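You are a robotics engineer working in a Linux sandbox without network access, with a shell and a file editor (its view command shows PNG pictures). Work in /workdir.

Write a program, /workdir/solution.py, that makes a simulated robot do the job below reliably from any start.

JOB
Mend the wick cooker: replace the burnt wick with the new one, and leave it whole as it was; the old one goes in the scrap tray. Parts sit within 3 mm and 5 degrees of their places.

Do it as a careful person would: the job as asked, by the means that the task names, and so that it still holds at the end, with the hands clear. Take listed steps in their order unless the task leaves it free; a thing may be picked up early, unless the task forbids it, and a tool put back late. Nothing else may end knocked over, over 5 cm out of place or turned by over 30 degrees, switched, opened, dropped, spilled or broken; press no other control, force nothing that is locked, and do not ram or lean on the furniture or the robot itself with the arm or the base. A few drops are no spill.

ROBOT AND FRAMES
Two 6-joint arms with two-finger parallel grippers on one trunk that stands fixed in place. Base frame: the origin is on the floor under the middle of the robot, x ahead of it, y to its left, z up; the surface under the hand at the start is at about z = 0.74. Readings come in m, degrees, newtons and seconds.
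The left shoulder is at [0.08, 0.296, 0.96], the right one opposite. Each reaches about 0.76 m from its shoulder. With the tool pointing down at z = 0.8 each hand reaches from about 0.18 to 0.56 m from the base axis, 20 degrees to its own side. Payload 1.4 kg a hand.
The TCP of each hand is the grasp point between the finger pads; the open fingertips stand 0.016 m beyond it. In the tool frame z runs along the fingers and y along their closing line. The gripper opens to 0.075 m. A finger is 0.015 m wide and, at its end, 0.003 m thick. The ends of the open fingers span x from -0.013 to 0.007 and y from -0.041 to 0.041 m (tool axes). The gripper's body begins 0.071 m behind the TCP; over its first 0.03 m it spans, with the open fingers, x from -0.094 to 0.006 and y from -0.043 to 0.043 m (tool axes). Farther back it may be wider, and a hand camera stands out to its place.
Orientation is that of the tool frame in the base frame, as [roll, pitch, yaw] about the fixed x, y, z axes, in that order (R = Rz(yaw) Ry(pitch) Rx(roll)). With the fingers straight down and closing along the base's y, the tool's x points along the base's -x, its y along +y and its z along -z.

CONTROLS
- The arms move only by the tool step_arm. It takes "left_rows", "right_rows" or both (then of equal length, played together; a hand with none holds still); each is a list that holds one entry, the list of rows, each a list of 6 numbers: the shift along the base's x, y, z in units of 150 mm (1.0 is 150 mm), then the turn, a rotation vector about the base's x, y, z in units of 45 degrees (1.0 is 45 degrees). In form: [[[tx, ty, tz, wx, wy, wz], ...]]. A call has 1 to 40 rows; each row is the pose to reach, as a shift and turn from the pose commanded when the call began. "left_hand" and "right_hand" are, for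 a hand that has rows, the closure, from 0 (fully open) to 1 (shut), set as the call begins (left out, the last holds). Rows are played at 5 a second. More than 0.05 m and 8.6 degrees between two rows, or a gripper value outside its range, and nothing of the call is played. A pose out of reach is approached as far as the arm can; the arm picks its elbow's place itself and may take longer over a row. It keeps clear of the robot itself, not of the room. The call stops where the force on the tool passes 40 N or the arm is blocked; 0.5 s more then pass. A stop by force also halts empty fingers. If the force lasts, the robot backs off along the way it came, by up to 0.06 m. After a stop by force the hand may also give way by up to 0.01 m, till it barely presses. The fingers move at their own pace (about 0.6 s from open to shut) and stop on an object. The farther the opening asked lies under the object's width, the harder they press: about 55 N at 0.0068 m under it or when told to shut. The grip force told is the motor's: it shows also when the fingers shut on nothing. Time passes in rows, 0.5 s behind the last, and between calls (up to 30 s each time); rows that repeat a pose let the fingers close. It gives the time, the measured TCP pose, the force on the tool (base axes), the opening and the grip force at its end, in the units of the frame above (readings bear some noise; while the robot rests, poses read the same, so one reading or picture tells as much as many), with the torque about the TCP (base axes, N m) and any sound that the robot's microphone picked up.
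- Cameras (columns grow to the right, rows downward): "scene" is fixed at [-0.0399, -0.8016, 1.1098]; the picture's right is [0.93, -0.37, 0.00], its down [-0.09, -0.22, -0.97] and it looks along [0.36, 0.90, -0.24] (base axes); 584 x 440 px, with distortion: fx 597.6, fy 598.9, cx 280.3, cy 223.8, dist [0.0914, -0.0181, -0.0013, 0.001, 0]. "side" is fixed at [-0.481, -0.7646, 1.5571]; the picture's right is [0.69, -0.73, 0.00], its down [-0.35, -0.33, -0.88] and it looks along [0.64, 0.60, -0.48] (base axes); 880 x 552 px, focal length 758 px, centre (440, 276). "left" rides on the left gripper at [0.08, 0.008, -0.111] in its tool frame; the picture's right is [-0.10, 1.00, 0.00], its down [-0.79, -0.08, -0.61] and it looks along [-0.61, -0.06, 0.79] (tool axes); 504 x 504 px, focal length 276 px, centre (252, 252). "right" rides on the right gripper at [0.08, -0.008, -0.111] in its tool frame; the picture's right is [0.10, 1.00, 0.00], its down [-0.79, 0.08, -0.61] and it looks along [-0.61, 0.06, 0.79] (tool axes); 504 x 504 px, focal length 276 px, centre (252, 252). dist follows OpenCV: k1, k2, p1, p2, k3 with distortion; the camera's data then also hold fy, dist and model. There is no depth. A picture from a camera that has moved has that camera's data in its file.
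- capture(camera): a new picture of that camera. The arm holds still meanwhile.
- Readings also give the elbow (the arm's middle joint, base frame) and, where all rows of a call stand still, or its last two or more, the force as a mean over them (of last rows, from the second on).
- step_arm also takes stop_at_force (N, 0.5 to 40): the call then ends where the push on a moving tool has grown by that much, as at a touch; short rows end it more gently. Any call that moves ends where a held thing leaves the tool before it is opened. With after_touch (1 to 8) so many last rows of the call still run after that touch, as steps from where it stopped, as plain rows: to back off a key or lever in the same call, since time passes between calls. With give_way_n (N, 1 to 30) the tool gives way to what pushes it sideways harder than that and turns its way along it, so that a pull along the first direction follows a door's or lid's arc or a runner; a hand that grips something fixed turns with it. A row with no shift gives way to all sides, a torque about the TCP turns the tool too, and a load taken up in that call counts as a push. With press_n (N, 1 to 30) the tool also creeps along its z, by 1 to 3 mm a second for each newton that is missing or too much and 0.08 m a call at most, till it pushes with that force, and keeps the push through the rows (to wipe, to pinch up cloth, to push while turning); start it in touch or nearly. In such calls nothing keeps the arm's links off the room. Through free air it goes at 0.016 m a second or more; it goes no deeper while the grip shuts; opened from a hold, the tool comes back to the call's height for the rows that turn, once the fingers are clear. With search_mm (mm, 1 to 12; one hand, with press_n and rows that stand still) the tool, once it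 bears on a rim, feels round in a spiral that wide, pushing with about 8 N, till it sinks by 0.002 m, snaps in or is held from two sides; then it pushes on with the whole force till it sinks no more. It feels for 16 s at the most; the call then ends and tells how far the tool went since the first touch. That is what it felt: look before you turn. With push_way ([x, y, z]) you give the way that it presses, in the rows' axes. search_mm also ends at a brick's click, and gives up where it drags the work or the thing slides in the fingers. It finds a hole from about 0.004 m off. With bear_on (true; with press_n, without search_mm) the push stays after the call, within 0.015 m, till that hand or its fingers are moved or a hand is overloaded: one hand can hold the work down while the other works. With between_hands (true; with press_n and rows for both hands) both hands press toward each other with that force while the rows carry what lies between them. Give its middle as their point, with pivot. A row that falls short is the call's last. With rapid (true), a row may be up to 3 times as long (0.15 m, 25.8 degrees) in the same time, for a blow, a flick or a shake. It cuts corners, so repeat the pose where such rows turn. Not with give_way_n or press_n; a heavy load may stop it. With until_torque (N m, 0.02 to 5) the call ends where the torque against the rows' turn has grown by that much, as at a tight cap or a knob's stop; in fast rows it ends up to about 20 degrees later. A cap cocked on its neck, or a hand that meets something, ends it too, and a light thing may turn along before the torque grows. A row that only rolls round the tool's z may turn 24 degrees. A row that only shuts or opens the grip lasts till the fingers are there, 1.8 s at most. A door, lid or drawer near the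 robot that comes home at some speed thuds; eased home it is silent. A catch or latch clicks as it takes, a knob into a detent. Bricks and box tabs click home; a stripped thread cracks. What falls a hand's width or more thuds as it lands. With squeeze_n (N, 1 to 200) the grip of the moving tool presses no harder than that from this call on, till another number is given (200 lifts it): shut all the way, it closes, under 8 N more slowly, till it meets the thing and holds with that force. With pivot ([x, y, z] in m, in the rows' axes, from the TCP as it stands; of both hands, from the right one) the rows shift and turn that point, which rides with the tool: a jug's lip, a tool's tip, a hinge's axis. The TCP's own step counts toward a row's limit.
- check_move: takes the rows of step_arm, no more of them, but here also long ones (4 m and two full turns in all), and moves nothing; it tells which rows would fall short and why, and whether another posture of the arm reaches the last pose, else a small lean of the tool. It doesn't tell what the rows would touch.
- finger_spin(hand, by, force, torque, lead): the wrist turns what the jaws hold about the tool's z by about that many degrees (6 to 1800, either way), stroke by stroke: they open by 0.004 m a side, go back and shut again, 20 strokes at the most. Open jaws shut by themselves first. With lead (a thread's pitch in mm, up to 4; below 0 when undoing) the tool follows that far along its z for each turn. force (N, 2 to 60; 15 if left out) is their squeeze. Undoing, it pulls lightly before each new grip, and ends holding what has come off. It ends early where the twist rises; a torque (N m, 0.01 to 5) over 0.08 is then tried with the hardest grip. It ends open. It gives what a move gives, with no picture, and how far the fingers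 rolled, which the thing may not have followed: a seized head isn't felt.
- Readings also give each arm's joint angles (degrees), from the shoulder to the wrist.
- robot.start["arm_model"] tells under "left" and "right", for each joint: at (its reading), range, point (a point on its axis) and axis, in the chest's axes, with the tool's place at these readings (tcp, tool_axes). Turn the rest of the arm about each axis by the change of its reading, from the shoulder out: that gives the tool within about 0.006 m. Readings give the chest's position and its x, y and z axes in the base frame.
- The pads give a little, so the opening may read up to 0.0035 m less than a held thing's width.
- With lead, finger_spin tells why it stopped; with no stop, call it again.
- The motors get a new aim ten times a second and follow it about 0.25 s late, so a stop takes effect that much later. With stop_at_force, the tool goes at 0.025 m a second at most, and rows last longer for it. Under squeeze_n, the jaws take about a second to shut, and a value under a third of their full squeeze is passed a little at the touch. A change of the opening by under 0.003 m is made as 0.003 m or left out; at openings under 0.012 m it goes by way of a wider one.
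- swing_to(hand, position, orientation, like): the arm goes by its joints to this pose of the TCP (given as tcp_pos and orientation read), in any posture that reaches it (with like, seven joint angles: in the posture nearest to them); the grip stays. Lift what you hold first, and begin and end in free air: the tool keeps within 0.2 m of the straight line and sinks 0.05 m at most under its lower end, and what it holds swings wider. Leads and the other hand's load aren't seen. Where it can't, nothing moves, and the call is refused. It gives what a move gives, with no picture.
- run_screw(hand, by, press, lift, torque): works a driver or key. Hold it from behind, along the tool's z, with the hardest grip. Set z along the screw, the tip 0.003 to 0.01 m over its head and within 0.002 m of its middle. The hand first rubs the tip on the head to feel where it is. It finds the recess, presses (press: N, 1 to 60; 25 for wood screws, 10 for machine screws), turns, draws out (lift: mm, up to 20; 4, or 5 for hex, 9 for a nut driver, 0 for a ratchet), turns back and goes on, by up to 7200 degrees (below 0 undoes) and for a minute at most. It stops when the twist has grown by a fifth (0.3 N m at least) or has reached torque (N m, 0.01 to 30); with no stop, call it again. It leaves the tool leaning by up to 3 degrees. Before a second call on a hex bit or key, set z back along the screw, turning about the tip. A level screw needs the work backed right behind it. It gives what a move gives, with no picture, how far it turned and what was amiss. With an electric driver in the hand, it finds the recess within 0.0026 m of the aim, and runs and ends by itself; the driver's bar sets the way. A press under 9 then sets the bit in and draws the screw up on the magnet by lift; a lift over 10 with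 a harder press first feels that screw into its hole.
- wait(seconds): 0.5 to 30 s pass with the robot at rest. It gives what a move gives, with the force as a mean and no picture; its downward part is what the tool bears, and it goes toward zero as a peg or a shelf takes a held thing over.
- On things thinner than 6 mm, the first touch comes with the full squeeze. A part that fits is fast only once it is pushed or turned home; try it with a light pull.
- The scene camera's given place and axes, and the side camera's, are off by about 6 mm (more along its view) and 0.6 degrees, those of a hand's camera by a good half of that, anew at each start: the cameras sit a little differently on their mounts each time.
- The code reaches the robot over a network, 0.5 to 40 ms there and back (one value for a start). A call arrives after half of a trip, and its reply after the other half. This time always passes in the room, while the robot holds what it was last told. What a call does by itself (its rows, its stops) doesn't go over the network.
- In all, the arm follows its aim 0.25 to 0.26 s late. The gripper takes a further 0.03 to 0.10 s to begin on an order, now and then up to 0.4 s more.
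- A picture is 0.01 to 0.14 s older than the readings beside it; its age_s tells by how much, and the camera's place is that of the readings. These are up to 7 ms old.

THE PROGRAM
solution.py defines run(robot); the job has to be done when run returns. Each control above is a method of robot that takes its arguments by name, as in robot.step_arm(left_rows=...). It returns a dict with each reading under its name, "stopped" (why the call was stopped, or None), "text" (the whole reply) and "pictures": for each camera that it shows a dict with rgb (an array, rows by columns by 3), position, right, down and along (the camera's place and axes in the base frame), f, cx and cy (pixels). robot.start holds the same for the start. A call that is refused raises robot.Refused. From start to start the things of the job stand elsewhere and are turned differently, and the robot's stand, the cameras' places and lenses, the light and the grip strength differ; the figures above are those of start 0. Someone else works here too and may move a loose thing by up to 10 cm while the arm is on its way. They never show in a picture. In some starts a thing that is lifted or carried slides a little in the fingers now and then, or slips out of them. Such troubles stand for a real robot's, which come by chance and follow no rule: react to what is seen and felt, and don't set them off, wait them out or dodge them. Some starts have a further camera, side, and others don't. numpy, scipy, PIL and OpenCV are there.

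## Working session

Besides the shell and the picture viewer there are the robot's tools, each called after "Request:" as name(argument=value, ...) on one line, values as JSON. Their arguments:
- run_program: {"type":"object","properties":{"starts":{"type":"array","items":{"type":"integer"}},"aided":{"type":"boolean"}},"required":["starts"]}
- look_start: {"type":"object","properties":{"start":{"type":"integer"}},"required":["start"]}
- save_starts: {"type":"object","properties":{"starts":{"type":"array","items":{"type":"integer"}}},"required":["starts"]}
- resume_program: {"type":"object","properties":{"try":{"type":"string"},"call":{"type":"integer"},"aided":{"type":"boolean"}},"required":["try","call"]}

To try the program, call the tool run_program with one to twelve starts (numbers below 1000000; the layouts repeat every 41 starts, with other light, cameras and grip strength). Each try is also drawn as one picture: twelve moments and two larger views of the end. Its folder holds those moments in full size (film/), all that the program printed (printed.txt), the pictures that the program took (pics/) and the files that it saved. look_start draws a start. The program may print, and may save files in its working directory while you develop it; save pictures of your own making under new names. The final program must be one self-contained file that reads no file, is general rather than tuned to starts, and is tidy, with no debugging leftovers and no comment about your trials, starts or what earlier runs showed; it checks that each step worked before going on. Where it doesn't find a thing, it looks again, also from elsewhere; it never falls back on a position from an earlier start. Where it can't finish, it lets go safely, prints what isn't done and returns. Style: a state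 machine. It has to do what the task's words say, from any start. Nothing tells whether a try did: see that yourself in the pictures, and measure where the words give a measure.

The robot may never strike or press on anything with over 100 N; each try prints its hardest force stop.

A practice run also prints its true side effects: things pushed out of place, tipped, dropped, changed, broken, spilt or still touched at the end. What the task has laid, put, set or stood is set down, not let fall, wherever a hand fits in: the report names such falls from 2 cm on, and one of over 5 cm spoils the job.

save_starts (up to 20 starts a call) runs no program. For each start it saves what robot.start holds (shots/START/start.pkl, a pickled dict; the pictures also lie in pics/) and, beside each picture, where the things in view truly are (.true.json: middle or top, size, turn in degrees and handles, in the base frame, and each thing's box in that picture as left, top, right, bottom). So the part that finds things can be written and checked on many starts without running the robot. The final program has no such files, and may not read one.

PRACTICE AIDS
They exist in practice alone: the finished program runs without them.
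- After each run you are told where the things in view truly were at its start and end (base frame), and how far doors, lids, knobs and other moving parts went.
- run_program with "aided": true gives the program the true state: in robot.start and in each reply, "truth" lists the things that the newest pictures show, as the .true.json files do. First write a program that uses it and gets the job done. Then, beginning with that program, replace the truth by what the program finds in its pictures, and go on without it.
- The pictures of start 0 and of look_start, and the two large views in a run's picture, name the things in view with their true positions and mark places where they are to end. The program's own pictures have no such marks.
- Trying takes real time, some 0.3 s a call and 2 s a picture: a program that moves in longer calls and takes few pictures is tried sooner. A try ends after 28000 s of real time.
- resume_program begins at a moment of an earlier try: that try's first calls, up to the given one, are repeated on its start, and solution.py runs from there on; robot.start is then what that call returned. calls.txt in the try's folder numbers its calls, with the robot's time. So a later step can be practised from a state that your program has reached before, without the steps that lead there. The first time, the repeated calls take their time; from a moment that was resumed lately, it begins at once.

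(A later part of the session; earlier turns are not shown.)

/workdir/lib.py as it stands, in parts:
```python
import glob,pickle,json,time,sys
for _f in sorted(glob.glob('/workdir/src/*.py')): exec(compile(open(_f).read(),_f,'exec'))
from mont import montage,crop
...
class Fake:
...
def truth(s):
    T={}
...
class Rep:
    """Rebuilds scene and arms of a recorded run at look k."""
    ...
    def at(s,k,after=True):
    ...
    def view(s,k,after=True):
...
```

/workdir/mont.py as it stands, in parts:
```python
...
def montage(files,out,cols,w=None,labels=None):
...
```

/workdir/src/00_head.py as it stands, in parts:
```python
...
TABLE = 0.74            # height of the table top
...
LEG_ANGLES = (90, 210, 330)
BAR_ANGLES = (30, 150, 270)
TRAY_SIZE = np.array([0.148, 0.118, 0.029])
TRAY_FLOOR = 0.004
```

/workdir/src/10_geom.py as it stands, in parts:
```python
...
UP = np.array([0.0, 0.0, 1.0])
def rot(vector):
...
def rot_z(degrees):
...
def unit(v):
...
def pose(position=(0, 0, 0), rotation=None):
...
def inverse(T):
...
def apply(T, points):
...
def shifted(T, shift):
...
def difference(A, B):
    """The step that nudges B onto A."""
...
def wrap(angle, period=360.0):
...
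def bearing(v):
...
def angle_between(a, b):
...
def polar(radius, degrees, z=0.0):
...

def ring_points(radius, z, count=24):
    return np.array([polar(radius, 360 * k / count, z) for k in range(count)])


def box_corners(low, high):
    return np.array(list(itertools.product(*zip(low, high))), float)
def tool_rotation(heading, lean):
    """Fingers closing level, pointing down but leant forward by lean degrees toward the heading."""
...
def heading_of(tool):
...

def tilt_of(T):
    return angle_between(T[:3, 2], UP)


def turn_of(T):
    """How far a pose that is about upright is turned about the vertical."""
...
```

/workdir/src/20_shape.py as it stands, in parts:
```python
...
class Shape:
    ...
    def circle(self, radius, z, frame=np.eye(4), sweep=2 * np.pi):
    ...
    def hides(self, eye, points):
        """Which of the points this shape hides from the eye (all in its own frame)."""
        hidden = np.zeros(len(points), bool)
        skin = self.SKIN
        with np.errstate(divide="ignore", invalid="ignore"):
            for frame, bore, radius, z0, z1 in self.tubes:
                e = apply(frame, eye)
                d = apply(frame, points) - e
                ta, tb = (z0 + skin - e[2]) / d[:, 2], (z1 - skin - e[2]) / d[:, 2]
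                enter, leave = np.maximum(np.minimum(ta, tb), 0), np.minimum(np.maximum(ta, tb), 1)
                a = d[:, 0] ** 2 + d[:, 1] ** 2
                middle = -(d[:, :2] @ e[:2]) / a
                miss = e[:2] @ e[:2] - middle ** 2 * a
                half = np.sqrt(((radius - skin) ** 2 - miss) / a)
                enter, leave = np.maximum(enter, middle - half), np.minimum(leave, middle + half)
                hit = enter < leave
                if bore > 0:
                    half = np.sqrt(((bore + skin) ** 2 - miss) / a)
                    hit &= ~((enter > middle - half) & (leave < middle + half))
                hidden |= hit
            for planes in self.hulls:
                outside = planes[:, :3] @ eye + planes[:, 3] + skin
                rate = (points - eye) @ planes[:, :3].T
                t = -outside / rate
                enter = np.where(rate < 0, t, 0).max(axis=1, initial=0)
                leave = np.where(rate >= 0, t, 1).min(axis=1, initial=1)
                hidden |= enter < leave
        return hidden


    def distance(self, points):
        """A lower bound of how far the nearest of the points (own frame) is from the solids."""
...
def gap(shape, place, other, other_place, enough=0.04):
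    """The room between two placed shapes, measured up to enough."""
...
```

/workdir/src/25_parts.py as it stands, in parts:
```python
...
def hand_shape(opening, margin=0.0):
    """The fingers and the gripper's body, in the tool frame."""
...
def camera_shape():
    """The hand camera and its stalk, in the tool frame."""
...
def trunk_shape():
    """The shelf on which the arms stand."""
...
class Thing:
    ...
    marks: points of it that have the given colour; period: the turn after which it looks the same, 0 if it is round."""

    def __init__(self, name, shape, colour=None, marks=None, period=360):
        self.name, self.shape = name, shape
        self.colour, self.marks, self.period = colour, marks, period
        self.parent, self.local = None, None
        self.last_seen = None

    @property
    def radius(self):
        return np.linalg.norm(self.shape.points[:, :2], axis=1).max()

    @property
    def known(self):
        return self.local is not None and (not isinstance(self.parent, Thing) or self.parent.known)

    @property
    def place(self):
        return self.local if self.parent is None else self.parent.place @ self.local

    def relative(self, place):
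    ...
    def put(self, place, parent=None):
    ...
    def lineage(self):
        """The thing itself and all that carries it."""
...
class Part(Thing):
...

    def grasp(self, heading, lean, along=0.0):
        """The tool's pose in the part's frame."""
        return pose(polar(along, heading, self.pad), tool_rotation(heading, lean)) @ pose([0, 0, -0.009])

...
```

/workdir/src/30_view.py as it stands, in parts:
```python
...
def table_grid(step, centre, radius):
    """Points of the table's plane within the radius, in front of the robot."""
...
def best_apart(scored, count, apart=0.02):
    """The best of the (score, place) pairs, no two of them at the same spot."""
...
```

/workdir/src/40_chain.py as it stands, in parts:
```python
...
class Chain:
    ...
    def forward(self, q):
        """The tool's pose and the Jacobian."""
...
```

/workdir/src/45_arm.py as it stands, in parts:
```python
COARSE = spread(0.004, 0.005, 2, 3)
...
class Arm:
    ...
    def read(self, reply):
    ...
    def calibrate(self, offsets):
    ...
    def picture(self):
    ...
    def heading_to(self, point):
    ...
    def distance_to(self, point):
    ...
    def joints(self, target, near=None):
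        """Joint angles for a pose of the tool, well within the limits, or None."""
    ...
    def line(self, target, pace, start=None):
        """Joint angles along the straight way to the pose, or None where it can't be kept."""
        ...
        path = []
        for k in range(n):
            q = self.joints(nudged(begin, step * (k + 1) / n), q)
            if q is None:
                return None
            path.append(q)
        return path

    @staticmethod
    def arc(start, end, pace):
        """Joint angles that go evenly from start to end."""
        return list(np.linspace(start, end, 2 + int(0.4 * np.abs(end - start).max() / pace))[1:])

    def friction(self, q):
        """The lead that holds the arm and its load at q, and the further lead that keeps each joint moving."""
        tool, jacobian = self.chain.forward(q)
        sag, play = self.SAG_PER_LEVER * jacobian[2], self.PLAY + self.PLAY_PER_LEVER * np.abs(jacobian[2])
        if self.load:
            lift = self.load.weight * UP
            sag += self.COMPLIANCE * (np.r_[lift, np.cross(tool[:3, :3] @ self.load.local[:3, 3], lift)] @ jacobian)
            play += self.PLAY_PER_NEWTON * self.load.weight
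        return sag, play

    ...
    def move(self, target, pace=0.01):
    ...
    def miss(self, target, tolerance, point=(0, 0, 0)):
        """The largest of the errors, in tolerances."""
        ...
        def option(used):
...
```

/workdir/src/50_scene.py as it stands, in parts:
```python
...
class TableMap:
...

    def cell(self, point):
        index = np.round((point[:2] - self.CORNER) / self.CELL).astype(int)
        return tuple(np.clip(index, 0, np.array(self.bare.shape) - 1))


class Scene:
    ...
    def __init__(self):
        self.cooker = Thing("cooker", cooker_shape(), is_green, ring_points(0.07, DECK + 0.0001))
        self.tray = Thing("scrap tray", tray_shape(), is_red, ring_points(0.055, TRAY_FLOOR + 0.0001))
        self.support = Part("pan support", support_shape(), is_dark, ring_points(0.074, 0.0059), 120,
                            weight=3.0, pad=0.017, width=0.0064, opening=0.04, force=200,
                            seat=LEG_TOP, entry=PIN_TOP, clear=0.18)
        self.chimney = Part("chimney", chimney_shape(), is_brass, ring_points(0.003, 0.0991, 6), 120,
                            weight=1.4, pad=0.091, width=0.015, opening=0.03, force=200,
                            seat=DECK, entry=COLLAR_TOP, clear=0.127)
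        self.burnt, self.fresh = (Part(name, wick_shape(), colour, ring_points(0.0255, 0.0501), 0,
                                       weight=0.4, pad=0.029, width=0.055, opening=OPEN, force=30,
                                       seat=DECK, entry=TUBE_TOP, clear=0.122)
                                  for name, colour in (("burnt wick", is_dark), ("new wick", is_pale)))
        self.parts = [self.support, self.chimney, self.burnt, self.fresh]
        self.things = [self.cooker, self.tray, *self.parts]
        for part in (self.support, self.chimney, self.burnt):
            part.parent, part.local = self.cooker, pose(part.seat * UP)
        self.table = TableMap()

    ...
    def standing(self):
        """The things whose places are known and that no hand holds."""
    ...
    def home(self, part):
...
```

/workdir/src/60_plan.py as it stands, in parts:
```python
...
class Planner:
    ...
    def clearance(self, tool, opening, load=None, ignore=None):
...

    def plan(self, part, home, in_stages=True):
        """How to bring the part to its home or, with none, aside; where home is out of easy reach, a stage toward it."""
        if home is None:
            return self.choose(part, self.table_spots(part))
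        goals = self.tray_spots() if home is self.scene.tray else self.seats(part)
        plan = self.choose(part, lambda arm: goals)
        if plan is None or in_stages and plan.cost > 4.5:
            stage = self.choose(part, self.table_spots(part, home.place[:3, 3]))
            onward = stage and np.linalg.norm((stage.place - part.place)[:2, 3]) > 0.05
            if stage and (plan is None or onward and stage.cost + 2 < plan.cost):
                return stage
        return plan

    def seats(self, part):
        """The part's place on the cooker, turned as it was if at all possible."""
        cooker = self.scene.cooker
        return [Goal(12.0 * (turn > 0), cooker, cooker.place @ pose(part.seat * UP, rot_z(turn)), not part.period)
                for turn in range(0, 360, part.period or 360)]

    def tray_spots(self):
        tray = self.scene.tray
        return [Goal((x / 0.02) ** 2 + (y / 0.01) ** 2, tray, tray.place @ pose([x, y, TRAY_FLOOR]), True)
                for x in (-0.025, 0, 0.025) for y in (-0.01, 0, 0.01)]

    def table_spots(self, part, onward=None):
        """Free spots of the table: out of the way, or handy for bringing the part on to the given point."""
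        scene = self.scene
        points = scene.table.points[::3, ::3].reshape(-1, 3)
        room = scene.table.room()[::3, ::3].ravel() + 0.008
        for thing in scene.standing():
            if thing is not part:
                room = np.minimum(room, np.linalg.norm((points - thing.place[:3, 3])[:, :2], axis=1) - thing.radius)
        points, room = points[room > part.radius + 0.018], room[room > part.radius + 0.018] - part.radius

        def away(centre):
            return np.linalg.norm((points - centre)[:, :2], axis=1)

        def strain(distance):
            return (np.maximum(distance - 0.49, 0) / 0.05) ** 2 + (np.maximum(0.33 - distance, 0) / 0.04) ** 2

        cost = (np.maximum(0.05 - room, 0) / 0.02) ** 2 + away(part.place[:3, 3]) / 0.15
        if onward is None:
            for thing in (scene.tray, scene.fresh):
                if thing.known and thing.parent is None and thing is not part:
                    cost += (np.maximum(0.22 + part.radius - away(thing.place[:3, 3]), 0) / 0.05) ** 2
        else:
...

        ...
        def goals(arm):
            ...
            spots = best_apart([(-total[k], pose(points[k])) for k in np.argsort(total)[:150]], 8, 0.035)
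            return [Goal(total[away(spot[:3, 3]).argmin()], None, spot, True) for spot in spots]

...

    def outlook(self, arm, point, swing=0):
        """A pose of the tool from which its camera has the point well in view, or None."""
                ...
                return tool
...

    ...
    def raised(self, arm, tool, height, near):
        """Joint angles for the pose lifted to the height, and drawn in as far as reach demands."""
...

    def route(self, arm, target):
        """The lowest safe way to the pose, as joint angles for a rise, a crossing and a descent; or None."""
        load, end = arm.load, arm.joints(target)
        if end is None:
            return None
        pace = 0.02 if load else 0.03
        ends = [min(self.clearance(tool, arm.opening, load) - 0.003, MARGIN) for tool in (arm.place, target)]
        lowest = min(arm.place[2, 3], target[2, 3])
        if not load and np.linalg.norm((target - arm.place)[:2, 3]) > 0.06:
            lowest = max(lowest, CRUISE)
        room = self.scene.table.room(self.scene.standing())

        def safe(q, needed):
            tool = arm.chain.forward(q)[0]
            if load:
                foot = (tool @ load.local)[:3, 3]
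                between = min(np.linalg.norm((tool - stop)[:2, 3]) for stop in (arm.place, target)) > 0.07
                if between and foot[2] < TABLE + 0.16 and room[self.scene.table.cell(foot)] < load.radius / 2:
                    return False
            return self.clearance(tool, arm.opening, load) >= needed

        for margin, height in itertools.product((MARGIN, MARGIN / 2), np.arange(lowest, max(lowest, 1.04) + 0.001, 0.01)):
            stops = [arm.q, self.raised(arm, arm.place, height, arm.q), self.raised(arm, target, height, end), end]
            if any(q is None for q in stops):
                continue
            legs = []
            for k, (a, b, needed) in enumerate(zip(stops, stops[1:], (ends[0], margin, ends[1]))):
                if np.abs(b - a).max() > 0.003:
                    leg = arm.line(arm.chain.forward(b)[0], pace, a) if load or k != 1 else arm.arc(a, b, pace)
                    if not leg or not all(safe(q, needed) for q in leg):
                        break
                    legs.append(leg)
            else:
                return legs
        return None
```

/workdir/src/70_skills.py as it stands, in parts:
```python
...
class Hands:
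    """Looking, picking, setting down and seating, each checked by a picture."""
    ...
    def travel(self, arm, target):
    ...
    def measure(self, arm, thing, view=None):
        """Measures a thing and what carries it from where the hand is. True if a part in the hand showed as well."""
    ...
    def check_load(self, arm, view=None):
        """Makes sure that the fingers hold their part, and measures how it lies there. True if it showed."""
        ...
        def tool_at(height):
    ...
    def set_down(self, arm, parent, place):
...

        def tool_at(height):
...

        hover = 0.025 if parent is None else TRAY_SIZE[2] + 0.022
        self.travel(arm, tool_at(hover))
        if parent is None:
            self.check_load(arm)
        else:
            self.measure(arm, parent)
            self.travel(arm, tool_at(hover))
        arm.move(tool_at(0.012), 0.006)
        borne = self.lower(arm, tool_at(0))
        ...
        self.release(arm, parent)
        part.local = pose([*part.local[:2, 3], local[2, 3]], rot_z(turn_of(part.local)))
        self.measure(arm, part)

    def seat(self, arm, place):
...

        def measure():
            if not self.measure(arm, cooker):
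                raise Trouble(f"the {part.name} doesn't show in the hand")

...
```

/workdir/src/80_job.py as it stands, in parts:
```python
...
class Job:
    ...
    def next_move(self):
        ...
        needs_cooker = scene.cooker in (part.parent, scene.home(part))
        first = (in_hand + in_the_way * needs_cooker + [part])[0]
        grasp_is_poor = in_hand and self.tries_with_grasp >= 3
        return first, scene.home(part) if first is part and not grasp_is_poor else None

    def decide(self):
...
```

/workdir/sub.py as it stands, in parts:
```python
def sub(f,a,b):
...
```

View /workdir/v/a.png

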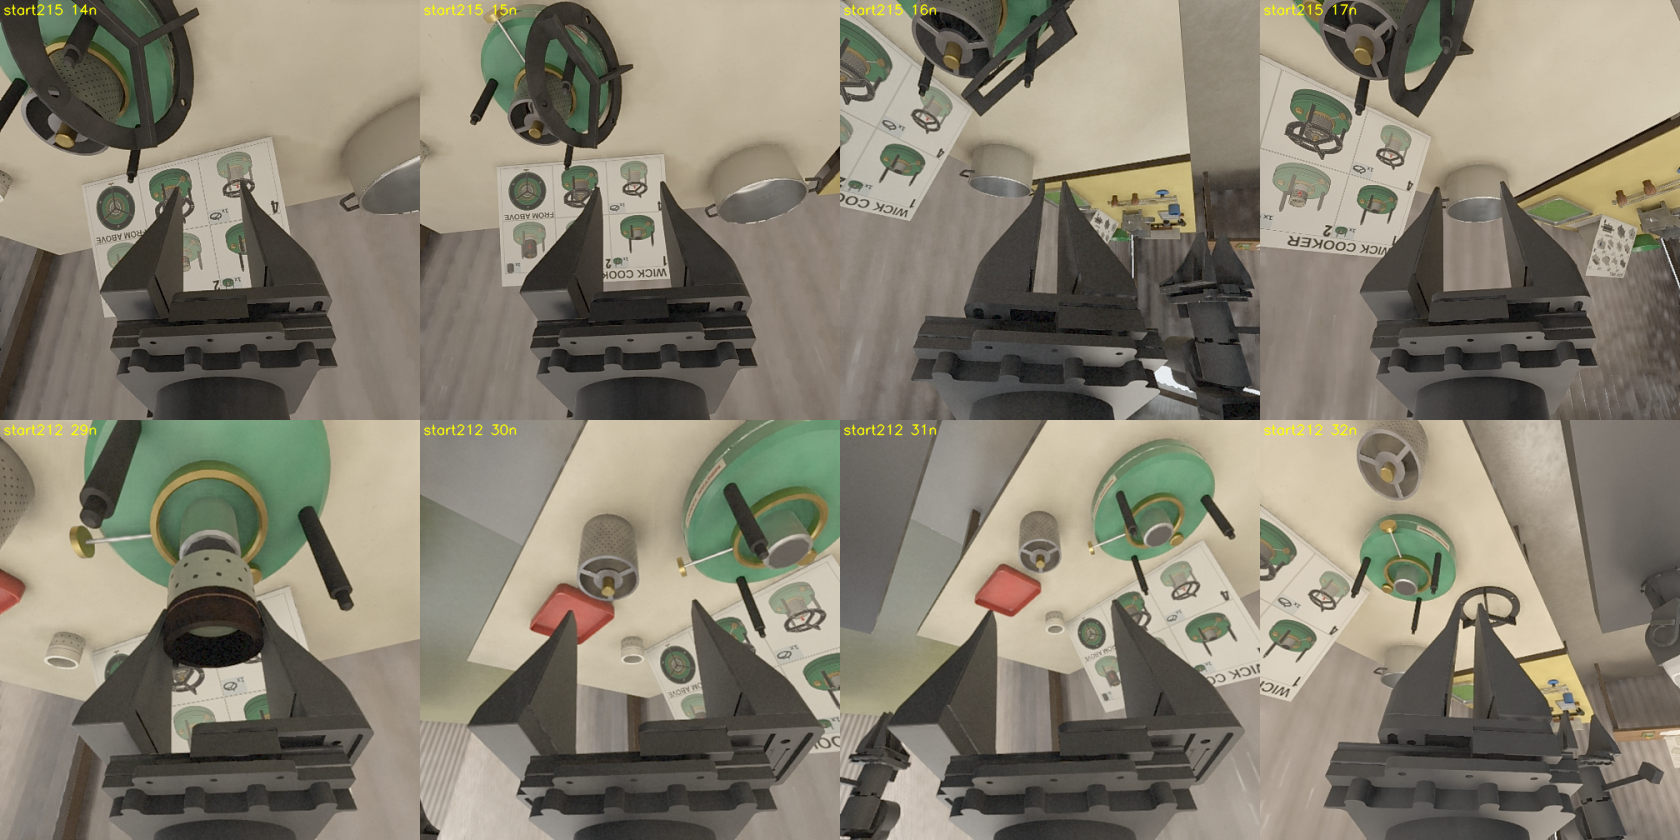

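```bash
cd /workdir && cp -r src old/src2 && python3 - <<'E'
from lib import *
f=Fake(0); h=Hands(f); arm=h.arms[0]
print(np.degrees(arm.chain.limits).round())
for dist in (0.25,0.33,0.41,0.49):
    print('dist',dist,'rows: swing; cols: lean -50..70')
    for sw in range(-150,181,30):
        row=''
        for lean in range(-50,71,10):
            p=arm.chain.points[0]+polar(dist,-20); p[2]=TABLE+0.035
            q=arm.joints(pose(p,tool_rotation(-20+sw,lean)))
            row+='#' if q is not None and np.degrees(q[2])>36 else '.'
        print(f'{sw:5d} {row}',end='   ' if (sw+150)//30%4!=3 else '\n')
r=Rep('014_start212'); v=r.view(29); arm=r.arm
t=time.time()
for i in range(20): r.planner.clearance(arm.place,arm.opening,arm.load)
print((time.time()-t)/20)
t=time.time()
for i in range(20): arm.joints(shifted(arm.place,[.01,0,0]),arm.q)
print((time.time()-t)/20)
E
```

```text
[[-148.  173.]
 [ -88.  118.]
 [   2.  175.]
 [ -88.   88.]
 [   2.  178.]
 [-118.  118.]]
dist 0.25 rows: swing; cols: lean -50..70
 -150 .............    -120 ######.......     -90 ##########...     -60 #############
  -30 ##########...       0 .#########...      30 ##########...      60 #############
   90 ##########...     120 ######.......     150 .............     180 .............
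dist 0.33 rows: swing; cols: lean -50..70
 -150 .............    -120 ######.......     -90 ##########...     -60 #############
  -30 ..##########.       0 ..##########.      30 ..##########.      60 #############
   90 ##########...     120 ######.......     150 .............     180 .............
dist 0.41 rows: swing; cols: lean -50..70
 -150 .............    -120 #####........     -90 ###########..     -60 ..###########
  -30 ...##########       0 ....########.      30 ...##########      60 ..###########
   90 ###########..     120 #####........     150 .............     180 .............
dist 0.49 rows: swing; cols: lean -50..70
 -150 .............    -120 #####........     -90 ..#########..     -60 .....########
  -30 ......#######       0 ......#######      30 ......#######      60 .....########
   90 ..#########..     120 #####........     150 .............     180 .............
0.002398848533630371
0.0005356669425964355
```

```bash
cd /workdir && python3 - <<'E'
from lib import *
ims=[];lab=[]
for run in ['014_start212','014_start221','014_start228','014_start216','014_start217','014_start227','013_start162','013_start177']:
    r=Rep(run); r.at(30); t=r.scene.table
    im=np.zeros(t.bare.shape+(3,),np.uint8); im[t.bare]=(200,200,200)
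    room=t.room(r.scene.standing()); im[(room>0)&~t.bare]=(90,160,90); im[(room<0.014)&(room>0)]//=2
    for th in r.scene.standing():
        for p in apply(th.place,th.shape.cloud): im[t.cell(p)]=(0,0,255)
    ims.append(cv2.resize(im[::-1,::-1][:,40:280],None,fx=2,fy=2,interpolation=0)); lab.append(run)
montage(ims,'v/a.png',4,420,lab)
E
cat t6.py
```

```text
from lib import *
def f(p): 
    if p is None: return 'NONE'
    T=p.place@p.grasp
    return f"{p.arm.side[0]} c{p.cost:.1f} l{180-tilt_of(T):.0f} h{wrap(heading_of(T)-p.arm.heading_to(T[:3,3])):.0f}"+(f" ({p.place[0,3]:.2f},{p.place[1,3]:.2f})" if p.parent is None else '')
for s in map(int,sys.argv[1:]):
    t0=time.time(); T=truth(s); sc=Scene(); R=Fake(s); arms=[Arm(R,h) for h in('left','right')]; pl=Planner(sc,arms)
    for a in arms: a.picture()
    P=lambda n,y:pose([*T[n]['centre'][:2],TABLE],rot_z(T[y]['yaw']))
    sc.cooker.local=P('burner chimney','wick cooker'); sc.tray.local=P('scrap tray','scrap tray'); sc.fresh.local=P('new wick','new wick')
    c=sc.cooker.place[:3,3]; X=sc.table.points
    sc.table.bare=(X[...,0]>sc.tray.place[0,3]-.1)&(abs(X[...,1])<.6)&(X[...,0]<.75)&~((X[...,0]>c[0]+.18)&(abs(X[...,1]-c[1]+.05)<.22))
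    out=[]
    def go(part,home):
        for _ in range(3):
            p=pl.plan(part,home); out.append(('' if p is None or p.parent is home else 'relay ')+f(p))
            if p: part.put(p.place,p.parent)
            if p is None or p.parent is home: break
    go(sc.support,None); go(sc.chimney,None); go(sc.burnt,sc.tray); go(sc.fresh,sc.cooker); go(sc.chimney,sc.cooker); go(sc.support,sc.cooker)
    print(s,' | '.join(out),f'{time.time()-t0:.0f}s',flush=True)
```

View /workdir/v/a.png

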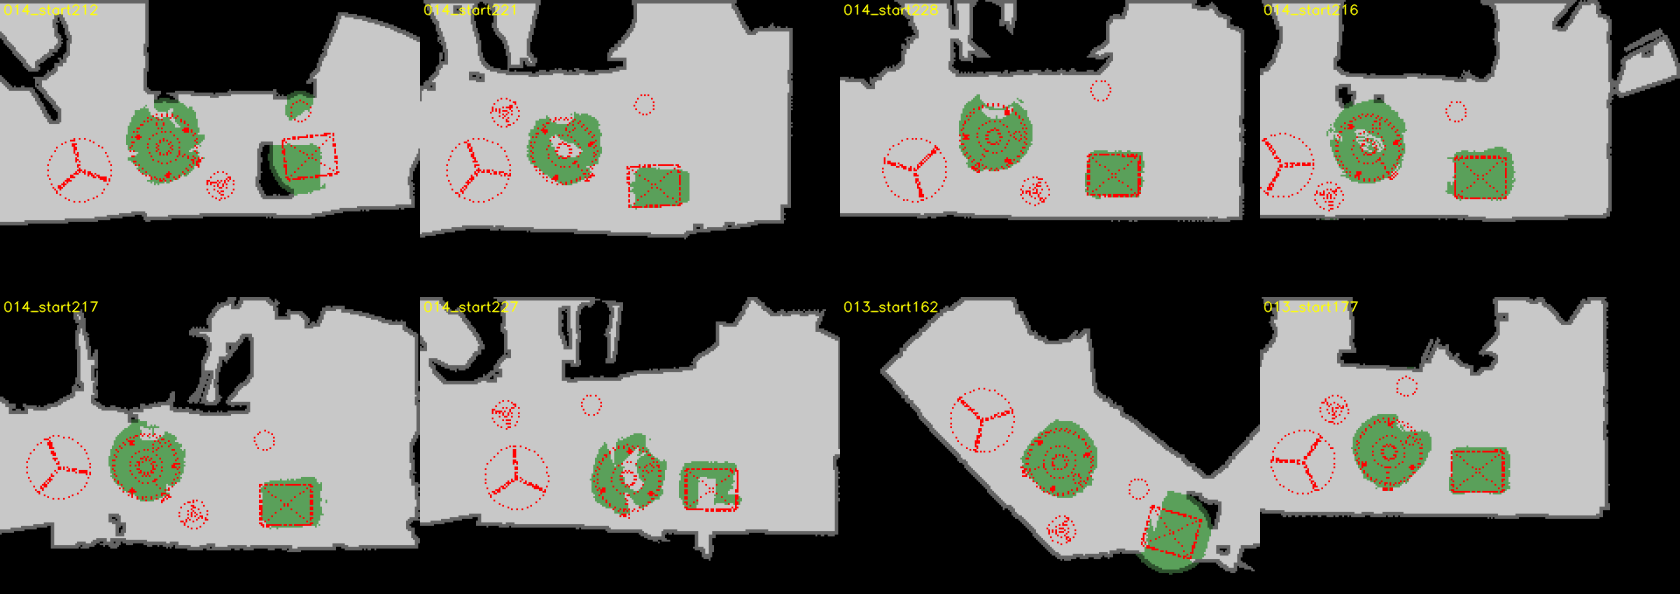

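```bash
cd /workdir && python3 - <<'E'
from sub import sub
# geometry
sub('10_geom.py','''def tilt_of(T):''','''def lean_of(tool):
    return bearing(np.roll(rot_z(-heading_of(tool)) @ tool[:3, 2], 1) * [-1, 1, 1])


def tilt_of(T):''')
sub('10_geom.py','''z])



def ring_points''','''z])


def ring_points''')
sub('20_shape.py','''        return hidden


    def distance''','''        return hidden

    def distance''')
# table map
sub('50_scene.py','''    def cell(self, point):
        index = np.round((point[:2] - self.CORNER) / self.CELL).astype(int)
        return tuple(np.clip(index, 0, np.array(self.bare.shape) - 1))
''','''    def tops(self, thing, reach):
        """For each cell, how high the thing rises over the table within reach of it."""
        points, tops = apply(thing.place, thing.shape.cloud), np.zeros(self.bare.shape, np.float32)
        np.maximum.at(tops, self.cells(points), points[:, 2] - TABLE)
        return cv2.dilate(tops, cv2.getStructuringElement(cv2.MORPH_ELLIPSE, (1 + 2 * round(reach / self.CELL),) * 2))

    def cells(self, points):
        index = np.round((points[..., :2] - self.CORNER) / self.CELL).astype(int)
        return tuple(np.clip(index, 0, np.array(self.bare.shape) - 1).T)
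''')
sub('50_scene.py','clear=0.127)','clear=0.133)')
sub('50_scene.py','clear=0.122)','clear=0.127)')
sub('25_parts.py','''    def grasp(self, heading, lean, along=0.0):''','''    @property
    def tipped(self):
        return tilt_of(self.place) > 25

    def grasp(self, heading, lean, along=0.0):''')

s=open('src/60_plan.py').read()
a=s.index('Goal = '); b=s.index('    def plan(self')
s=s[:a]+'''Goal = collections.namedtuple("Goal", "cost parent place pitch")    # pitch: 0 upright, 90 lying, None just as placed
Plan = collections.namedtuple("Plan", "cost arm grasp parent place")

LEANS = (20, 25, 15, 30, 10, 35, 40, 45, 50)
SWINGS = (0, 20, -20, 40, -40, 60, -60, 80, -80)
HOVER = 0.055           # the hand waits this far above a grasp
MARGIN = 0.018          # the room kept when crossing
HEADROOM = 0.026        # the room kept under a load
CRUISE = TABLE + 0.21   # the empty hand crosses the table no lower


class Planner:
    """Chooses arms, grasps, spots and ways that are within reach and clear of everything known."""

    def __init__(self, scene, arms):
        self.scene, self.arms = scene, arms
        self.camera, self.trunk = camera_shape(), trunk_shape()

    def clearance(self, tool, opening, load=None, ignore=None):
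        movers = [(hand_shape(round(opening, 3)), tool), (self.camera, tool)]
        if load:
            movers.append((load.shape, tool @ load.local))
        fixed = [(thing.shape, thing.place) for thing in self.scene.standing() if thing is not ignore]
        return min(min(apply(place, shape.cloud)[:, 2].min() - TABLE - 0.003,
                       *(gap(shape, place, *other) for other in fixed + [(self.trunk, np.eye(4))]))
                   for shape, place in movers)

    # ---- grasps and spots

    def effort(self, arm, part, place, grasp, on_cooker):
        """The cost of pinching the part at this place and of rising from there; infinite where it can't be done."""
        tool, rise = place @ grasp, max(HOVER, part.clear - part.seat) + 0.005 if on_cooker else HOVER
        low = arm.joints(tool) if arm.distance_to(tool[:3, 3]) < 0.7 else None
        high = None if low is None else arm.joints(shifted(tool, rise * UP), low)
        if high is None:
            return np.inf
        elbow = np.degrees(min(low[2], high[2]))
        way = [shifted(tool, z * UP) for z in (0, 0.01, rise / 2, rise)]
        rooms = [self.clearance(step, part.opening, ignore=part) for step in way]
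        if elbow < 36 or min(rooms) < 0.003 or any(gap(hand_shape(part.opening), step, part.shape, place) < 0 for step in way):
            return np.inf
        cost = (max(55 - elbow, 0) / 14) ** 2 + (max(0.016 - min(rooms[1:]), 0) / 0.006) ** 2
        if on_cooker and part is not self.scene.support:
            behind = heading_of(tool) + 180 - turn_of(self.scene.cooker.place)
            cost += max(1 - min(abs(wrap(behind - leg)) for leg in LEG_ANGLES) / 30, 0)
        return cost

    @staticmethod
    def slant(tool):
        """The cost of the hand's attitude: it works best leaning a little forward and closing level."""
        lean, roll = lean_of(tool), 90 - angle_between(tool[:3, 1], UP)
        if not -52 < lean < 72 or abs(roll) > 55:
            return np.inf
        return max(((lean - 20) / 10) ** 2 * (lean > 20), (20 - lean) / 10) / 2 + (roll / 12) ** 2

    def grasps(self, arm, part):
        """Ways to pinch the part, each with its cost."""
        if part.parent is arm:
            return [(0.0, inverse(part.local))]
        ahead = arm.heading_to(part.place[:3, 3])
        if part is self.scene.support:
            ways = [(bar + back, along) for bar in BAR_ANGLES for back, along in ((0, 0.022), (180, -0.026))]
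        elif part.tipped:
            ways = [(bearing(part.place[2, :3]) + turn, 0.0) for turn in range(0, 360, 15)]
        else:
            ways = [(ahead - turn_of(part.place) + swing, 0.0) for swing in SWINGS]
        grasps = []
        for (heading, along), lean in itertools.product(ways, range(-180, 180, 5) if part.tipped else LEANS):
            grasp = part.grasp(heading, lean, along)
            swing = wrap(heading_of(part.place @ grasp) - ahead)
            if abs(swing) < (125 if part.tipped else 79):
                grasps.append((self.slant(part.place @ grasp) + (swing / 35) ** 2, grasp))
        return [(cost, grasp) for cost, grasp in grasps if cost < np.inf]

    def placings(self, arm, part, grasp, goal):
        """The ways to put the part at the goal with this grasp, each with its cost."""
        rest = goal.place
        if goal.pitch:
            lying = rot(np.radians(goal.pitch) * unit(grasp[:3, 1] * [1, 1, 0]))
            rest = pose(rest[:3, 3] + part.radius * UP - lying[:, 2] * part.top / 2, lying)
        cost = goal.cost + self.slant(rest @ grasp)
        ahead = wrap(arm.heading_to(goal.place[:3, 3]) - heading_of(rest @ grasp))
        if cost == np.inf:
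            return []
        if goal.pitch is None:
            return [(cost + (ahead / 35) ** 2, rest)]
        return [(cost + (swing / 35) ** 2, goal.place @ pose(rotation=rot_z(ahead + swing)) @ inverse(goal.place) @ rest)
                for swing in (SWINGS[-2:] if goal.pitch else SWINGS)]

    def choose(self, part, goals):
        """The cheapest way for one arm to bring the part to one of the goals, or None."""
        efforts, best = {}, None

        def effort(arm, place, grasp, parent):
            key = arm.side, ((place @ grasp).round(3) + 0.0).tobytes(), (place[:3, 2].round(2) + 0.0).tobytes()
            if key not in efforts:
                efforts[key] = self.effort(arm, part, place, grasp, parent is self.scene.cooker)
            return efforts[key]

        arms = [part.parent] if isinstance(part.parent, Arm) else self.arms
        for first, arm, grasp in sorted(((cost, arm, grasp) for arm in arms for cost, grasp in self.grasps(arm, part)),
                                        key=lambda option: option[0]):
            options = sorted(((cost, goal.parent, place) for goal in goals(arm)
                              for cost, place in self.placings(arm, part, grasp, goal)), key=lambda option: option[0])
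            for k, (cost, parent, place) in enumerate(options):
                if k == 0 and part.parent is not arm and (best is None or first + cost < best.cost):
                    first += effort(arm, part.place, grasp, part.parent)
                if first + cost >= (best.cost if best else np.inf):
                    break
                cost += first + effort(arm, place, grasp, parent)
                if cost < (best.cost if best else np.inf):
                    best = Plan(cost, arm, grasp, parent, place)
        return best

'''+s[b:]
open('src/60_plan.py','w').write(s)
sub('60_plan.py','''        if home is None:
            return self.choose(part, self.table_spots(part))
''','''        if home is None:
            return self.choose(part, self.table_spots(part)) or self.lay_across(part)
''')
sub('60_plan.py','''    def seats(self, part):''','''    def lay_across(self, part):
        """How to lay a tipped part where the next grasp can stand it up: in the open, across the arm's reach."""
        if part.tipped and part is not self.scene.support:
            return self.choose(part, self.table_spots(part, pitches=(90, -90), wanted=0.12))
        return None

    def seats(self, part):''')
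sub('60_plan.py','rot_z(turn)), not part.period)','rot_z(turn)), None if part.period else 0)')
sub('60_plan.py','tray.place @ pose([x, y, TRAY_FLOOR]), True)','tray.place @ pose([x, y, TRAY_FLOOR]), 0)')
sub('60_plan.py','def table_spots(self, part, onward=None):','def table_spots(self, part, onward=None, pitches=(0,), wanted=0.05):')
sub('60_plan.py','cost = (np.maximum(0.05 - room, 0) / 0.02) ** 2','cost = (2.5 * np.maximum(1 - room / wanted, 0)) ** 2')
sub('60_plan.py','''None, spot, True) for spot in spots]''','''None, spot, pitch) for spot in spots for pitch in pitches]''')
sub('60_plan.py','''    def outlook(self, arm, point, swing=0):''','''    # ---- ways

    def outlook(self, arm, point, swing=0):''')
s=open('src/60_plan.py').read()
a=s.index('    def route(self')
s=s[:a]+'''    def route(self, arm, target):
        """A safe way to the pose, as joint angles for a rise, a crossing and a descent; or None."""
        end = arm.joints(target)
        if end is None:
            return None
        ends = [min(self.clearance(tool, arm.opening, arm.load) - 0.003, MARGIN) for tool in (arm.place, target)]
        for margin in (MARGIN, MARGIN / 2):

            def safe(q):
                tool = arm.chain.forward(q)[0]
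                needed = min(margin, *(room + 0.3 * np.linalg.norm((tool - stop)[:2, 3])
                                       for room, stop in zip(ends, (arm.place, target))))
                return self.clearance(tool, arm.opening, arm.load) >= needed

            for crossing in self.low_crossings(arm, target, safe) if arm.load else self.high_crossings(arm, target, end):
                pace = 0.015 if arm.load else 0.03
                legs = [arm.line(arm.chain.forward(crossing[0])[0], pace), crossing, arm.line(target, pace, crossing[-1])]
                if all(leg and all(map(safe, leg)) for leg in legs):
                    starts = [arm.q, crossing[0], crossing[-1]]
                    return [leg for leg, start in zip(legs, starts) if np.abs(leg[-1] - start).max() > 0.003]
        return None

    def high_crossings(self, arm, target, end):
        """Level ways for the empty hand, the lowest first."""
        lowest = min(arm.place[2, 3], target[2, 3])
        if np.linalg.norm((target - arm.place)[:2, 3]) > 0.06:
            lowest = max(lowest, CRUISE)
        for height in np.arange(lowest, max(lowest, 1.04) + 0.001, 0.01):
            a, b = self.raised(arm, arm.place, height, arm.q), self.raised(arm, target, height, end)
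            if a is not None and b is not None:
                yield np.linspace(a, b, 2 + int(np.abs(b - a).max() / 0.075))

    def skyline(self, load):
        """For each cell of the table, how high the load's underside has to be when it passes there."""
        scene = self.scene
        heights = np.where(scene.table.room([load, *scene.standing()]) < load.radius / 2, 0.16, 0.035)
        for thing in scene.standing():
            reach = load.radius + (0.02 if scene.cooker in thing.lineage() else 0.04)
            heights = np.maximum(heights, scene.table.tops(thing, reach) + HEADROOM)
        return heights

    def low_crossings(self, arm, target, safe):
        """Ways, straight or round one corner, that keep the load close over what lies under it; the lowest first."""
        load, skyline = arm.load, self.skyline(arm.load)
        start, end = load.place, target @ load.local
        a, b, turn = start[:3, 3], end[:3, 3], difference(end, start)[3:]

        def track(corner):
            marks = np.cumsum([0, np.linalg.norm((corner - a)[:2]), np.linalg.norm((b - corner)[:2])]) + [0, 1e-6, 2e-6]
            steps = np.linspace(0, marks[-1], 2 + int(max(marks[-1], 0.15 * np.linalg.norm(turn)) / 0.012))
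            points = np.transpose([np.interp(steps, marks, values) for values in zip(a, corner, b)])
            points[:, 2] = TABLE + skyline[self.scene.table.cells(points)]
            return points

        def exposure(points):
            points = np.vstack([a, points, b])
            return np.linalg.norm(np.diff(points, axis=0), axis=1) @ ((points[1:, 2] + points[:-1, 2]) / 2 - TABLE + 0.04)

        straight = track((a + b) / 2)
        corners = table_grid(0.025, (a + b) / 2, np.linalg.norm(b - a) / 2 + 0.08)
        bent = best_apart([(-exposure(track(corner)), pose(corner)) for corner in corners
                           if 0.26 < arm.distance_to(corner) < max(0.52, arm.distance_to(a), arm.distance_to(b))], 5, 0.04)
        for points in sorted([straight, *(track(corner[:3, 3]) for corner in bent)], key=exposure):
            turns = [rot(share * turn) @ start[:3, :3] for share in np.linspace(0, 1, len(points))]
            crossing = self.skim(arm, points, turns, safe)
            if crossing:
                yield crossing

    def skim(self, arm, points, turns, safe):
        """Joint angles that take the load's underside along the points, or as much higher as the hand needs; or None."""
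        tools, heights, q = [], [], arm.q
        for point, turn in zip(points, turns):
            tools.append(pose(point - (arm.load.shape.cloud @ turn[2]).min() * UP, turn) @ inverse(arm.load.local))
            for height in tools[-1][2, 3] + np.arange(0, 0.15, 0.01):
                q = self.raised(arm, tools[-1], height, q)
                if q is None:
                    return None
                if safe(q):
                    break
            heights.append(height)
        path = []
        for tool, height in zip(tools, maximum_filter1d(heights, 3)):
            q = self.raised(arm, tool, height, path[-1] if path else arm.q)
            leg = q is not None and (arm.line(arm.chain.forward(q)[0], 0.015, path[-1]) if path else [q])
            if not leg:
                return None
            path += leg
        return path
'''
open('src/60_plan.py','w').write(s)
s=open('src/45_arm.py').read()
a=s.index('    @staticmethod\n    def arc'); b=s.index('    def friction')
open('src/45_arm.py','w').write(s[:a]+s[b:])
sub('70_skills.py','''        hover = 0.025 if parent is None else TRAY_SIZE[2] + 0.022
        self.travel(arm, tool_at(hover))
        if parent is None:
            self.check_load(arm)
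        else:
            self.measure(arm, parent)
            self.travel(arm, tool_at(hover))
''','''        hover = 0.035 if parent is None else TRAY_SIZE[2] + HEADROOM
        self.travel(arm, tool_at(hover))
        if parent is None:
            self.check_load(arm)
        else:
            self.measure(arm, parent)
        self.adjust(arm, tool_at(hover))
''')
sub('70_skills.py','''        part.local = pose([*part.local[:2, 3], local[2, 3]], rot_z(turn_of(part.local)))
''','''        part.local = pose([*part.local[:2, 3], local[2, 3]], local[:3, :3])
''')
sub('70_skills.py','''        measure()
        self.travel(arm, tool_at(part.clear))
''','''        measure()
        self.adjust(arm, tool_at(part.clear))
''')
sub('70_skills.py','''    @staticmethod
    def lookout''','''    def adjust(self, arm, target):
        """Goes to a pose that a picture has just corrected: straight if it is close by, else by a planned way."""
        if arm.miss(target, COARSE) > 4:
            self.travel(arm, target)
        elif arm.miss(target, COARSE) > 0.5:
            arm.move(target)

    @staticmethod
    def lookout''')
sub('80_job.py','''        first = (in_hand + in_the_way * needs_cooker + [part])[0]
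        grasp_is_poor = in_hand and self.tries_with_grasp >= 3
        return first, scene.home(part) if first is part and not grasp_is_poor else None
''','''        tipped = [other for other in order[::-1] if other.tipped]
        first = (in_hand + tipped + in_the_way * needs_cooker + [part])[0]
        needs_new_grasp = first.tipped or in_hand and self.tries_with_grasp >= 3
        return first, scene.home(part) if first is part and not needs_new_grasp else None
''')
E
python3 t6.py 0 2 3 7 9 11 13 16 22 24 39; (cd old; mkdir -p t; sed 's#/workdir/src#/workdir/old/src2#' ../lib.py > t/lib.py; cp ../t6.py ../mont.py t/; cd t; python3 t6.py 0 2 3 7 9 11 13 16 22 24 39)
```

```text
0 l c1.8 l20 h-0 (0.36,0.45) | l c2.2 l20 h0 (0.55,0.45) | l c0.4 l20 h0 | l c0.4 l20 h20 | l c0.0 l20 h0 | l c0.1 l20 h-11 1s
2 l c23.9 l35 h0 (0.41,-0.24) | l c1.7 l20 h0 (0.40,0.51) | l c0.5 l20 h0 | l c0.5 l20 h20 | l c0.3 l20 h20 | l c5.1 l35 h51 4s
3 l c1.8 l20 h0 (0.52,0.38) | l c2.3 l20 h-0 (0.36,0.29) | l c1.7 l30 h0 | r c4.4 l35 h0 | l c0.0 l20 h0 | l c0.1 l20 h-12 2s
7 l c2.4 l20 h0 (0.55,0.35) | l c1.5 l20 h0 (0.38,0.29) | r c3.8 l35 h0 | r c4.1 l35 h-20 | l c0.0 l20 h0 | l c0.7 l20 h28 3s
9 l c2.2 l25 h0 (0.47,0.43) | l c2.0 l20 h0 (0.38,0.05) | l c1.7 l30 h0 | relay r c3.6 l30 h-0 (0.47,-0.02) | l c1.0 l15 h20 | l c0.4 l20 h20 | l c0.5 l25 h-17 3s
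11 l c23.1 l35 h0 (0.41,-0.24) | l c1.7 l20 h0 (0.46,0.49) | l c0.5 l20 h0 | l c1.6 l30 h-0 | l c0.3 l20 h20 | l c4.7 l35 h45 4s
13 l c1.8 l20 h-0 (0.53,0.46) | l c2.0 l20 h-0 (0.36,0.39) | l c0.4 l20 h0 | l c4.0 l30 h-20 | l c0.0 l20 h0 | l c0.1 l20 h9 1s
16 l c1.7 l20 h0 (0.38,0.42) | l c2.0 l20 h0 (0.55,0.35) | l c0.7 l20 h0 | relay r c2.6 l25 h0 (0.48,-0.01) | l c0.7 l20 h-20 | l c0.6 l20 h20 | l c0.0 l20 h-1 2s
22 l c2.7 l20 h0 (0.38,0.34) | l c3.1 l20 h0 (0.56,0.37) | r c0.5 l20 h0 | l c0.7 l25 h20 | l c0.3 l20 h20 | l c0.3 l20 h-19 1s
24 l c2.2 l25 h-0 (0.55,0.35) | l c2.2 l25 h0 (0.40,0.26) | l c0.8 l25 h0 | relay r c4.8 l30 h0 (0.36,0.03) | l c0.9 l20 h-20 | l c0.8 l25 h-20 | l c0.5 l25 h3 2s
39 r c2.0 l20 h-0 (0.28,0.16) | l c1.6 l25 h-0 (0.49,0.16) | r c3.4 l20 h-61 | r c0.5 l20 h-20 | l c0.3 l25 h0 | r c0.1 l20 h12 3s
0 l c1.8 l20 h-0 (0.36,0.45) | l c2.2 l20 h0 (0.55,0.45) | l c0.4 l20 h0 | l c0.4 l20 h20 | l c0.0 l20 h0 | l c0.1 l20 h-11 0s
2 l c23.8 l35 h0 (0.41,-0.24) | l c1.7 l20 h-0 (0.40,0.50) | l c0.5 l20 h0 | l c0.5 l20 h20 | l c0.3 l20 h20 | l c5.1 l35 h51 1s
3 l c1.8 l20 h-0 (0.52,0.39) | l c2.3 l20 h-0 (0.36,0.29) | l c1.7 l30 h0 | r c4.4 l35 h0 | l c0.0 l20 h0 | l c0.1 l20 h-12 1s
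7 l c2.4 l20 h-0 (0.55,0.35) | l c1.5 l20 h-0 (0.38,0.29) | r c3.8 l35 h0 | r c4.1 l35 h-20 | l c0.0 l20 h0 | l c0.7 l20 h28 2s
9 l c2.2 l25 h0 (0.47,0.43) | l c2.0 l20 h0 (0.38,0.05) | l c1.7 l30 h0 | relay r c3.6 l30 h0 (0.47,-0.02) | l c0.8 l15 h20 | l c0.4 l20 h20 | l c0.5 l25 h-17 2s
11 l c23.0 l35 h0 (0.41,-0.24) | l c1.7 l20 h0 (0.46,0.49) | l c0.5 l20 h0 | l c1.6 l30 h0 | l c0.3 l20 h20 | l c4.7 l35 h45 1s
13 l c1.8 l20 h-0 (0.53,0.46) | l c2.0 l20 h-0 (0.36,0.39) | l c0.4 l20 h0 | l c4.0 l30 h-20 | l c0.0 l20 h0 | l c0.1 l20 h9 0s
16 l c1.7 l20 h0 (0.38,0.42) | l c2.0 l20 h0 (0.55,0.35) | l c0.7 l20 h0 | relay r c2.6 l25 h0 (0.48,-0.01) | l c0.7 l20 h-20 | l c0.6 l20 h20 | l c0.0 l20 h-1 1s
22 l c2.6 l20 h0 (0.38,0.34) | l c3.1 l20 h0 (0.56,0.37) | r c0.5 l20 h-0 | l c0.7 l25 h20 | l c0.3 l20 h20 | l c0.3 l20 h-19 0s
24 l c2.3 l25 h-0 (0.55,0.35) | l c2.2 l25 h0 (0.40,0.26) | l c0.8 l25 h0 | relay r c4.8 l30 h0 (0.36,0.03) | l c0.9 l20 h-20 | l c0.8 l25 h-20 | l c0.6 l25 h3 1s
39 r c1.9 l20 h-0 (0.28,0.16) | l c1.6 l25 h0 (0.48,0.16) | r c3.4 l20 h-61 | r c0.5 l20 h-20 | l c0.3 l25 h0 | r c0.1 l20 h12 2s
```

```bash
cd /workdir && cat > sim.py <<'E'
from lib import *
def setup(s):
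    T=truth(s); R=Fake(s); h=Hands(R); sc=h.scene
    for a in h.arms: a.picture()
    P=lambda n,y:pose([*T[n]['centre'][:2],TABLE],rot_z(T[y]['yaw']))
    sc.cooker.local=P('burner chimney','wick cooker'); sc.tray.local=P('scrap tray','scrap tray'); sc.fresh.local=P('new wick','new wick')
    c=sc.cooker.place[:3,3]; X=sc.table.points
    sc.table.bare=(X[...,0]>sc.tray.place[0,3]-.1)&(abs(X[...,1])<.6)&(X[...,0]<.75)&~((X[...,0]>c[0]+.18)&(abs(X[...,1]-c[1]+.05)<.22))
    return h
def setq(arm,q): arm.reading=q-arm.offsets; arm.calibrate(arm.offsets)
def carry(h,part,p):
    """simulates pick, lift and the carry; returns foot path or None"""
    sc,arm=h.scene,p.arm
    tool=part.place@p.grasp; q=arm.joints(tool); onc=part.parent is sc.cooker and not part.tipped
    setq(arm,q); part.put(part.place,arm); arm.load=part; arm.opening=part.width
    setq(arm,arm.joints(shifted(tool,(part.clear-part.seat if onc else .035)*UP),q))
    hover=part.clear-part.seat if p.parent is sc.cooker else .035 if p.parent is None else .055
    t=time.time(); legs=h.planner.route(arm,shifted(p.place,hover*UP)@p.grasp); t=time.time()-t
    pts=None if legs is None else np.array([(arm.chain.forward(q)[0]@part.local)[:3,3] for q in [arm.q]+[q for l in legs for q in l]])
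    arm.load=None; part.put(p.place,p.parent)
    return pts,t,legs
E
cat > t15.py <<'E'
from sim import *
ims=[];lab=[]
for s in map(int,sys.argv[1:]):
    h=setup(s); sc=h.scene; out=[]
    im=np.full((500,1000,3),255,np.uint8); px=lambda p:(int(500-p[1]*900),int(720-p[0]*1000*.9-60))
    for th in (sc.cooker,sc.tray,sc.fresh):
        for p in apply(th.place,th.shape.cloud): cv2.circle(im,px(p),1,(120,120,120),-1)
    def go(part,home):
        for _ in range(3):
            p=h.planner.plan(part,home); pts,t,legs=carry(h,part,p)
            if pts is None: out.append(part.name+' NOWAY')
            else:
                out.append(f'{[len(l) for l in legs]} z{(pts[:,2].max()-TABLE)*1e3:.0f} {t:.1f}s')
                for a,b in zip(pts,pts[1:]):
                    c=cv2.applyColorMap(np.uint8([[np.clip((b[2]-TABLE)/.2,0,1)*255]]),cv2.COLORMAP_JET)[0,0].tolist(); cv2.line(im,px(a),px(b),c,3)
            if p.parent is home: break
    go(sc.support,None); go(sc.chimney,None); go(sc.burnt,sc.tray); go(sc.fresh,sc.cooker); go(sc.chimney,sc.cooker); go(sc.support,sc.cooker)
    print(s,' | '.join(out),flush=True); ims.append(im[50:480,20:860]); lab.append(str(s))
montage(ims,'v/a.png',3,560,lab)
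E
python3 t15.py 0 2 3 7 9 13 22 24 39
```

```text
0 [32] z180 0.3s | [1, 41] z166 0.3s | [1, 34, 1] z127 0.3s | [2, 21, 1] z127 0.2s | [41, 1] z166 0.3s | [32] z180 0.3s
2 [59, 2] z180 0.8s | [1, 24] z133 0.2s | [1, 40, 1] z127 0.3s | [27, 1] z127 0.2s | [24, 1] z133 0.2s | [2, 61] z180 0.5s
3 [31] z180 0.2s | [1, 23] z133 0.2s | [1, 34, 1] z127 0.2s | [38, 1] z127 0.3s | [23, 1] z133 0.2s | [31] z180 0.2s
7 [32] z180 0.2s | [1, 28] z166 0.2s | [1, 38, 1] z127 0.3s | [39, 1] z127 0.3s | [28, 1] z166 0.2s | [32] z180 0.2s
9 [31] z180 0.2s | [1, 28] z166 0.2s | [1, 46, 1] z127 0.4s | [14] z35 0.1s | [5, 25, 1] z127 0.2s | [28, 1] z166 0.2s | [31] z180 0.2s
13 [31] z180 0.2s | [1, 34] z166 0.2s | [1, 26, 1] z127 0.2s | [31, 1] z127 0.3s | [34, 1] z166 0.2s | [31] z180 0.2s
22 [40] z180 0.3s | [1, 45] z166 0.3s | [1, 26, 1] z127 0.2s | [25, 1] z127 0.2s | [45, 1] z166 0.3s | [40] z180 0.3s
24 [31] z180 0.2s | [1, 27] z133 0.2s | [1, 27, 1] z127 0.2s | [33, 2] z80 0.2s | [4, 17, 1] z127 0.2s | [27, 1] z133 0.2s | [31] z180 0.3s
39 [31] z180 0.2s | [1, 29] z166 0.2s | [1, 35, 1] z127 0.3s | [25, 1] z127 0.2s | [29, 1] z166 0.2s | [31] z180 0.3s
```

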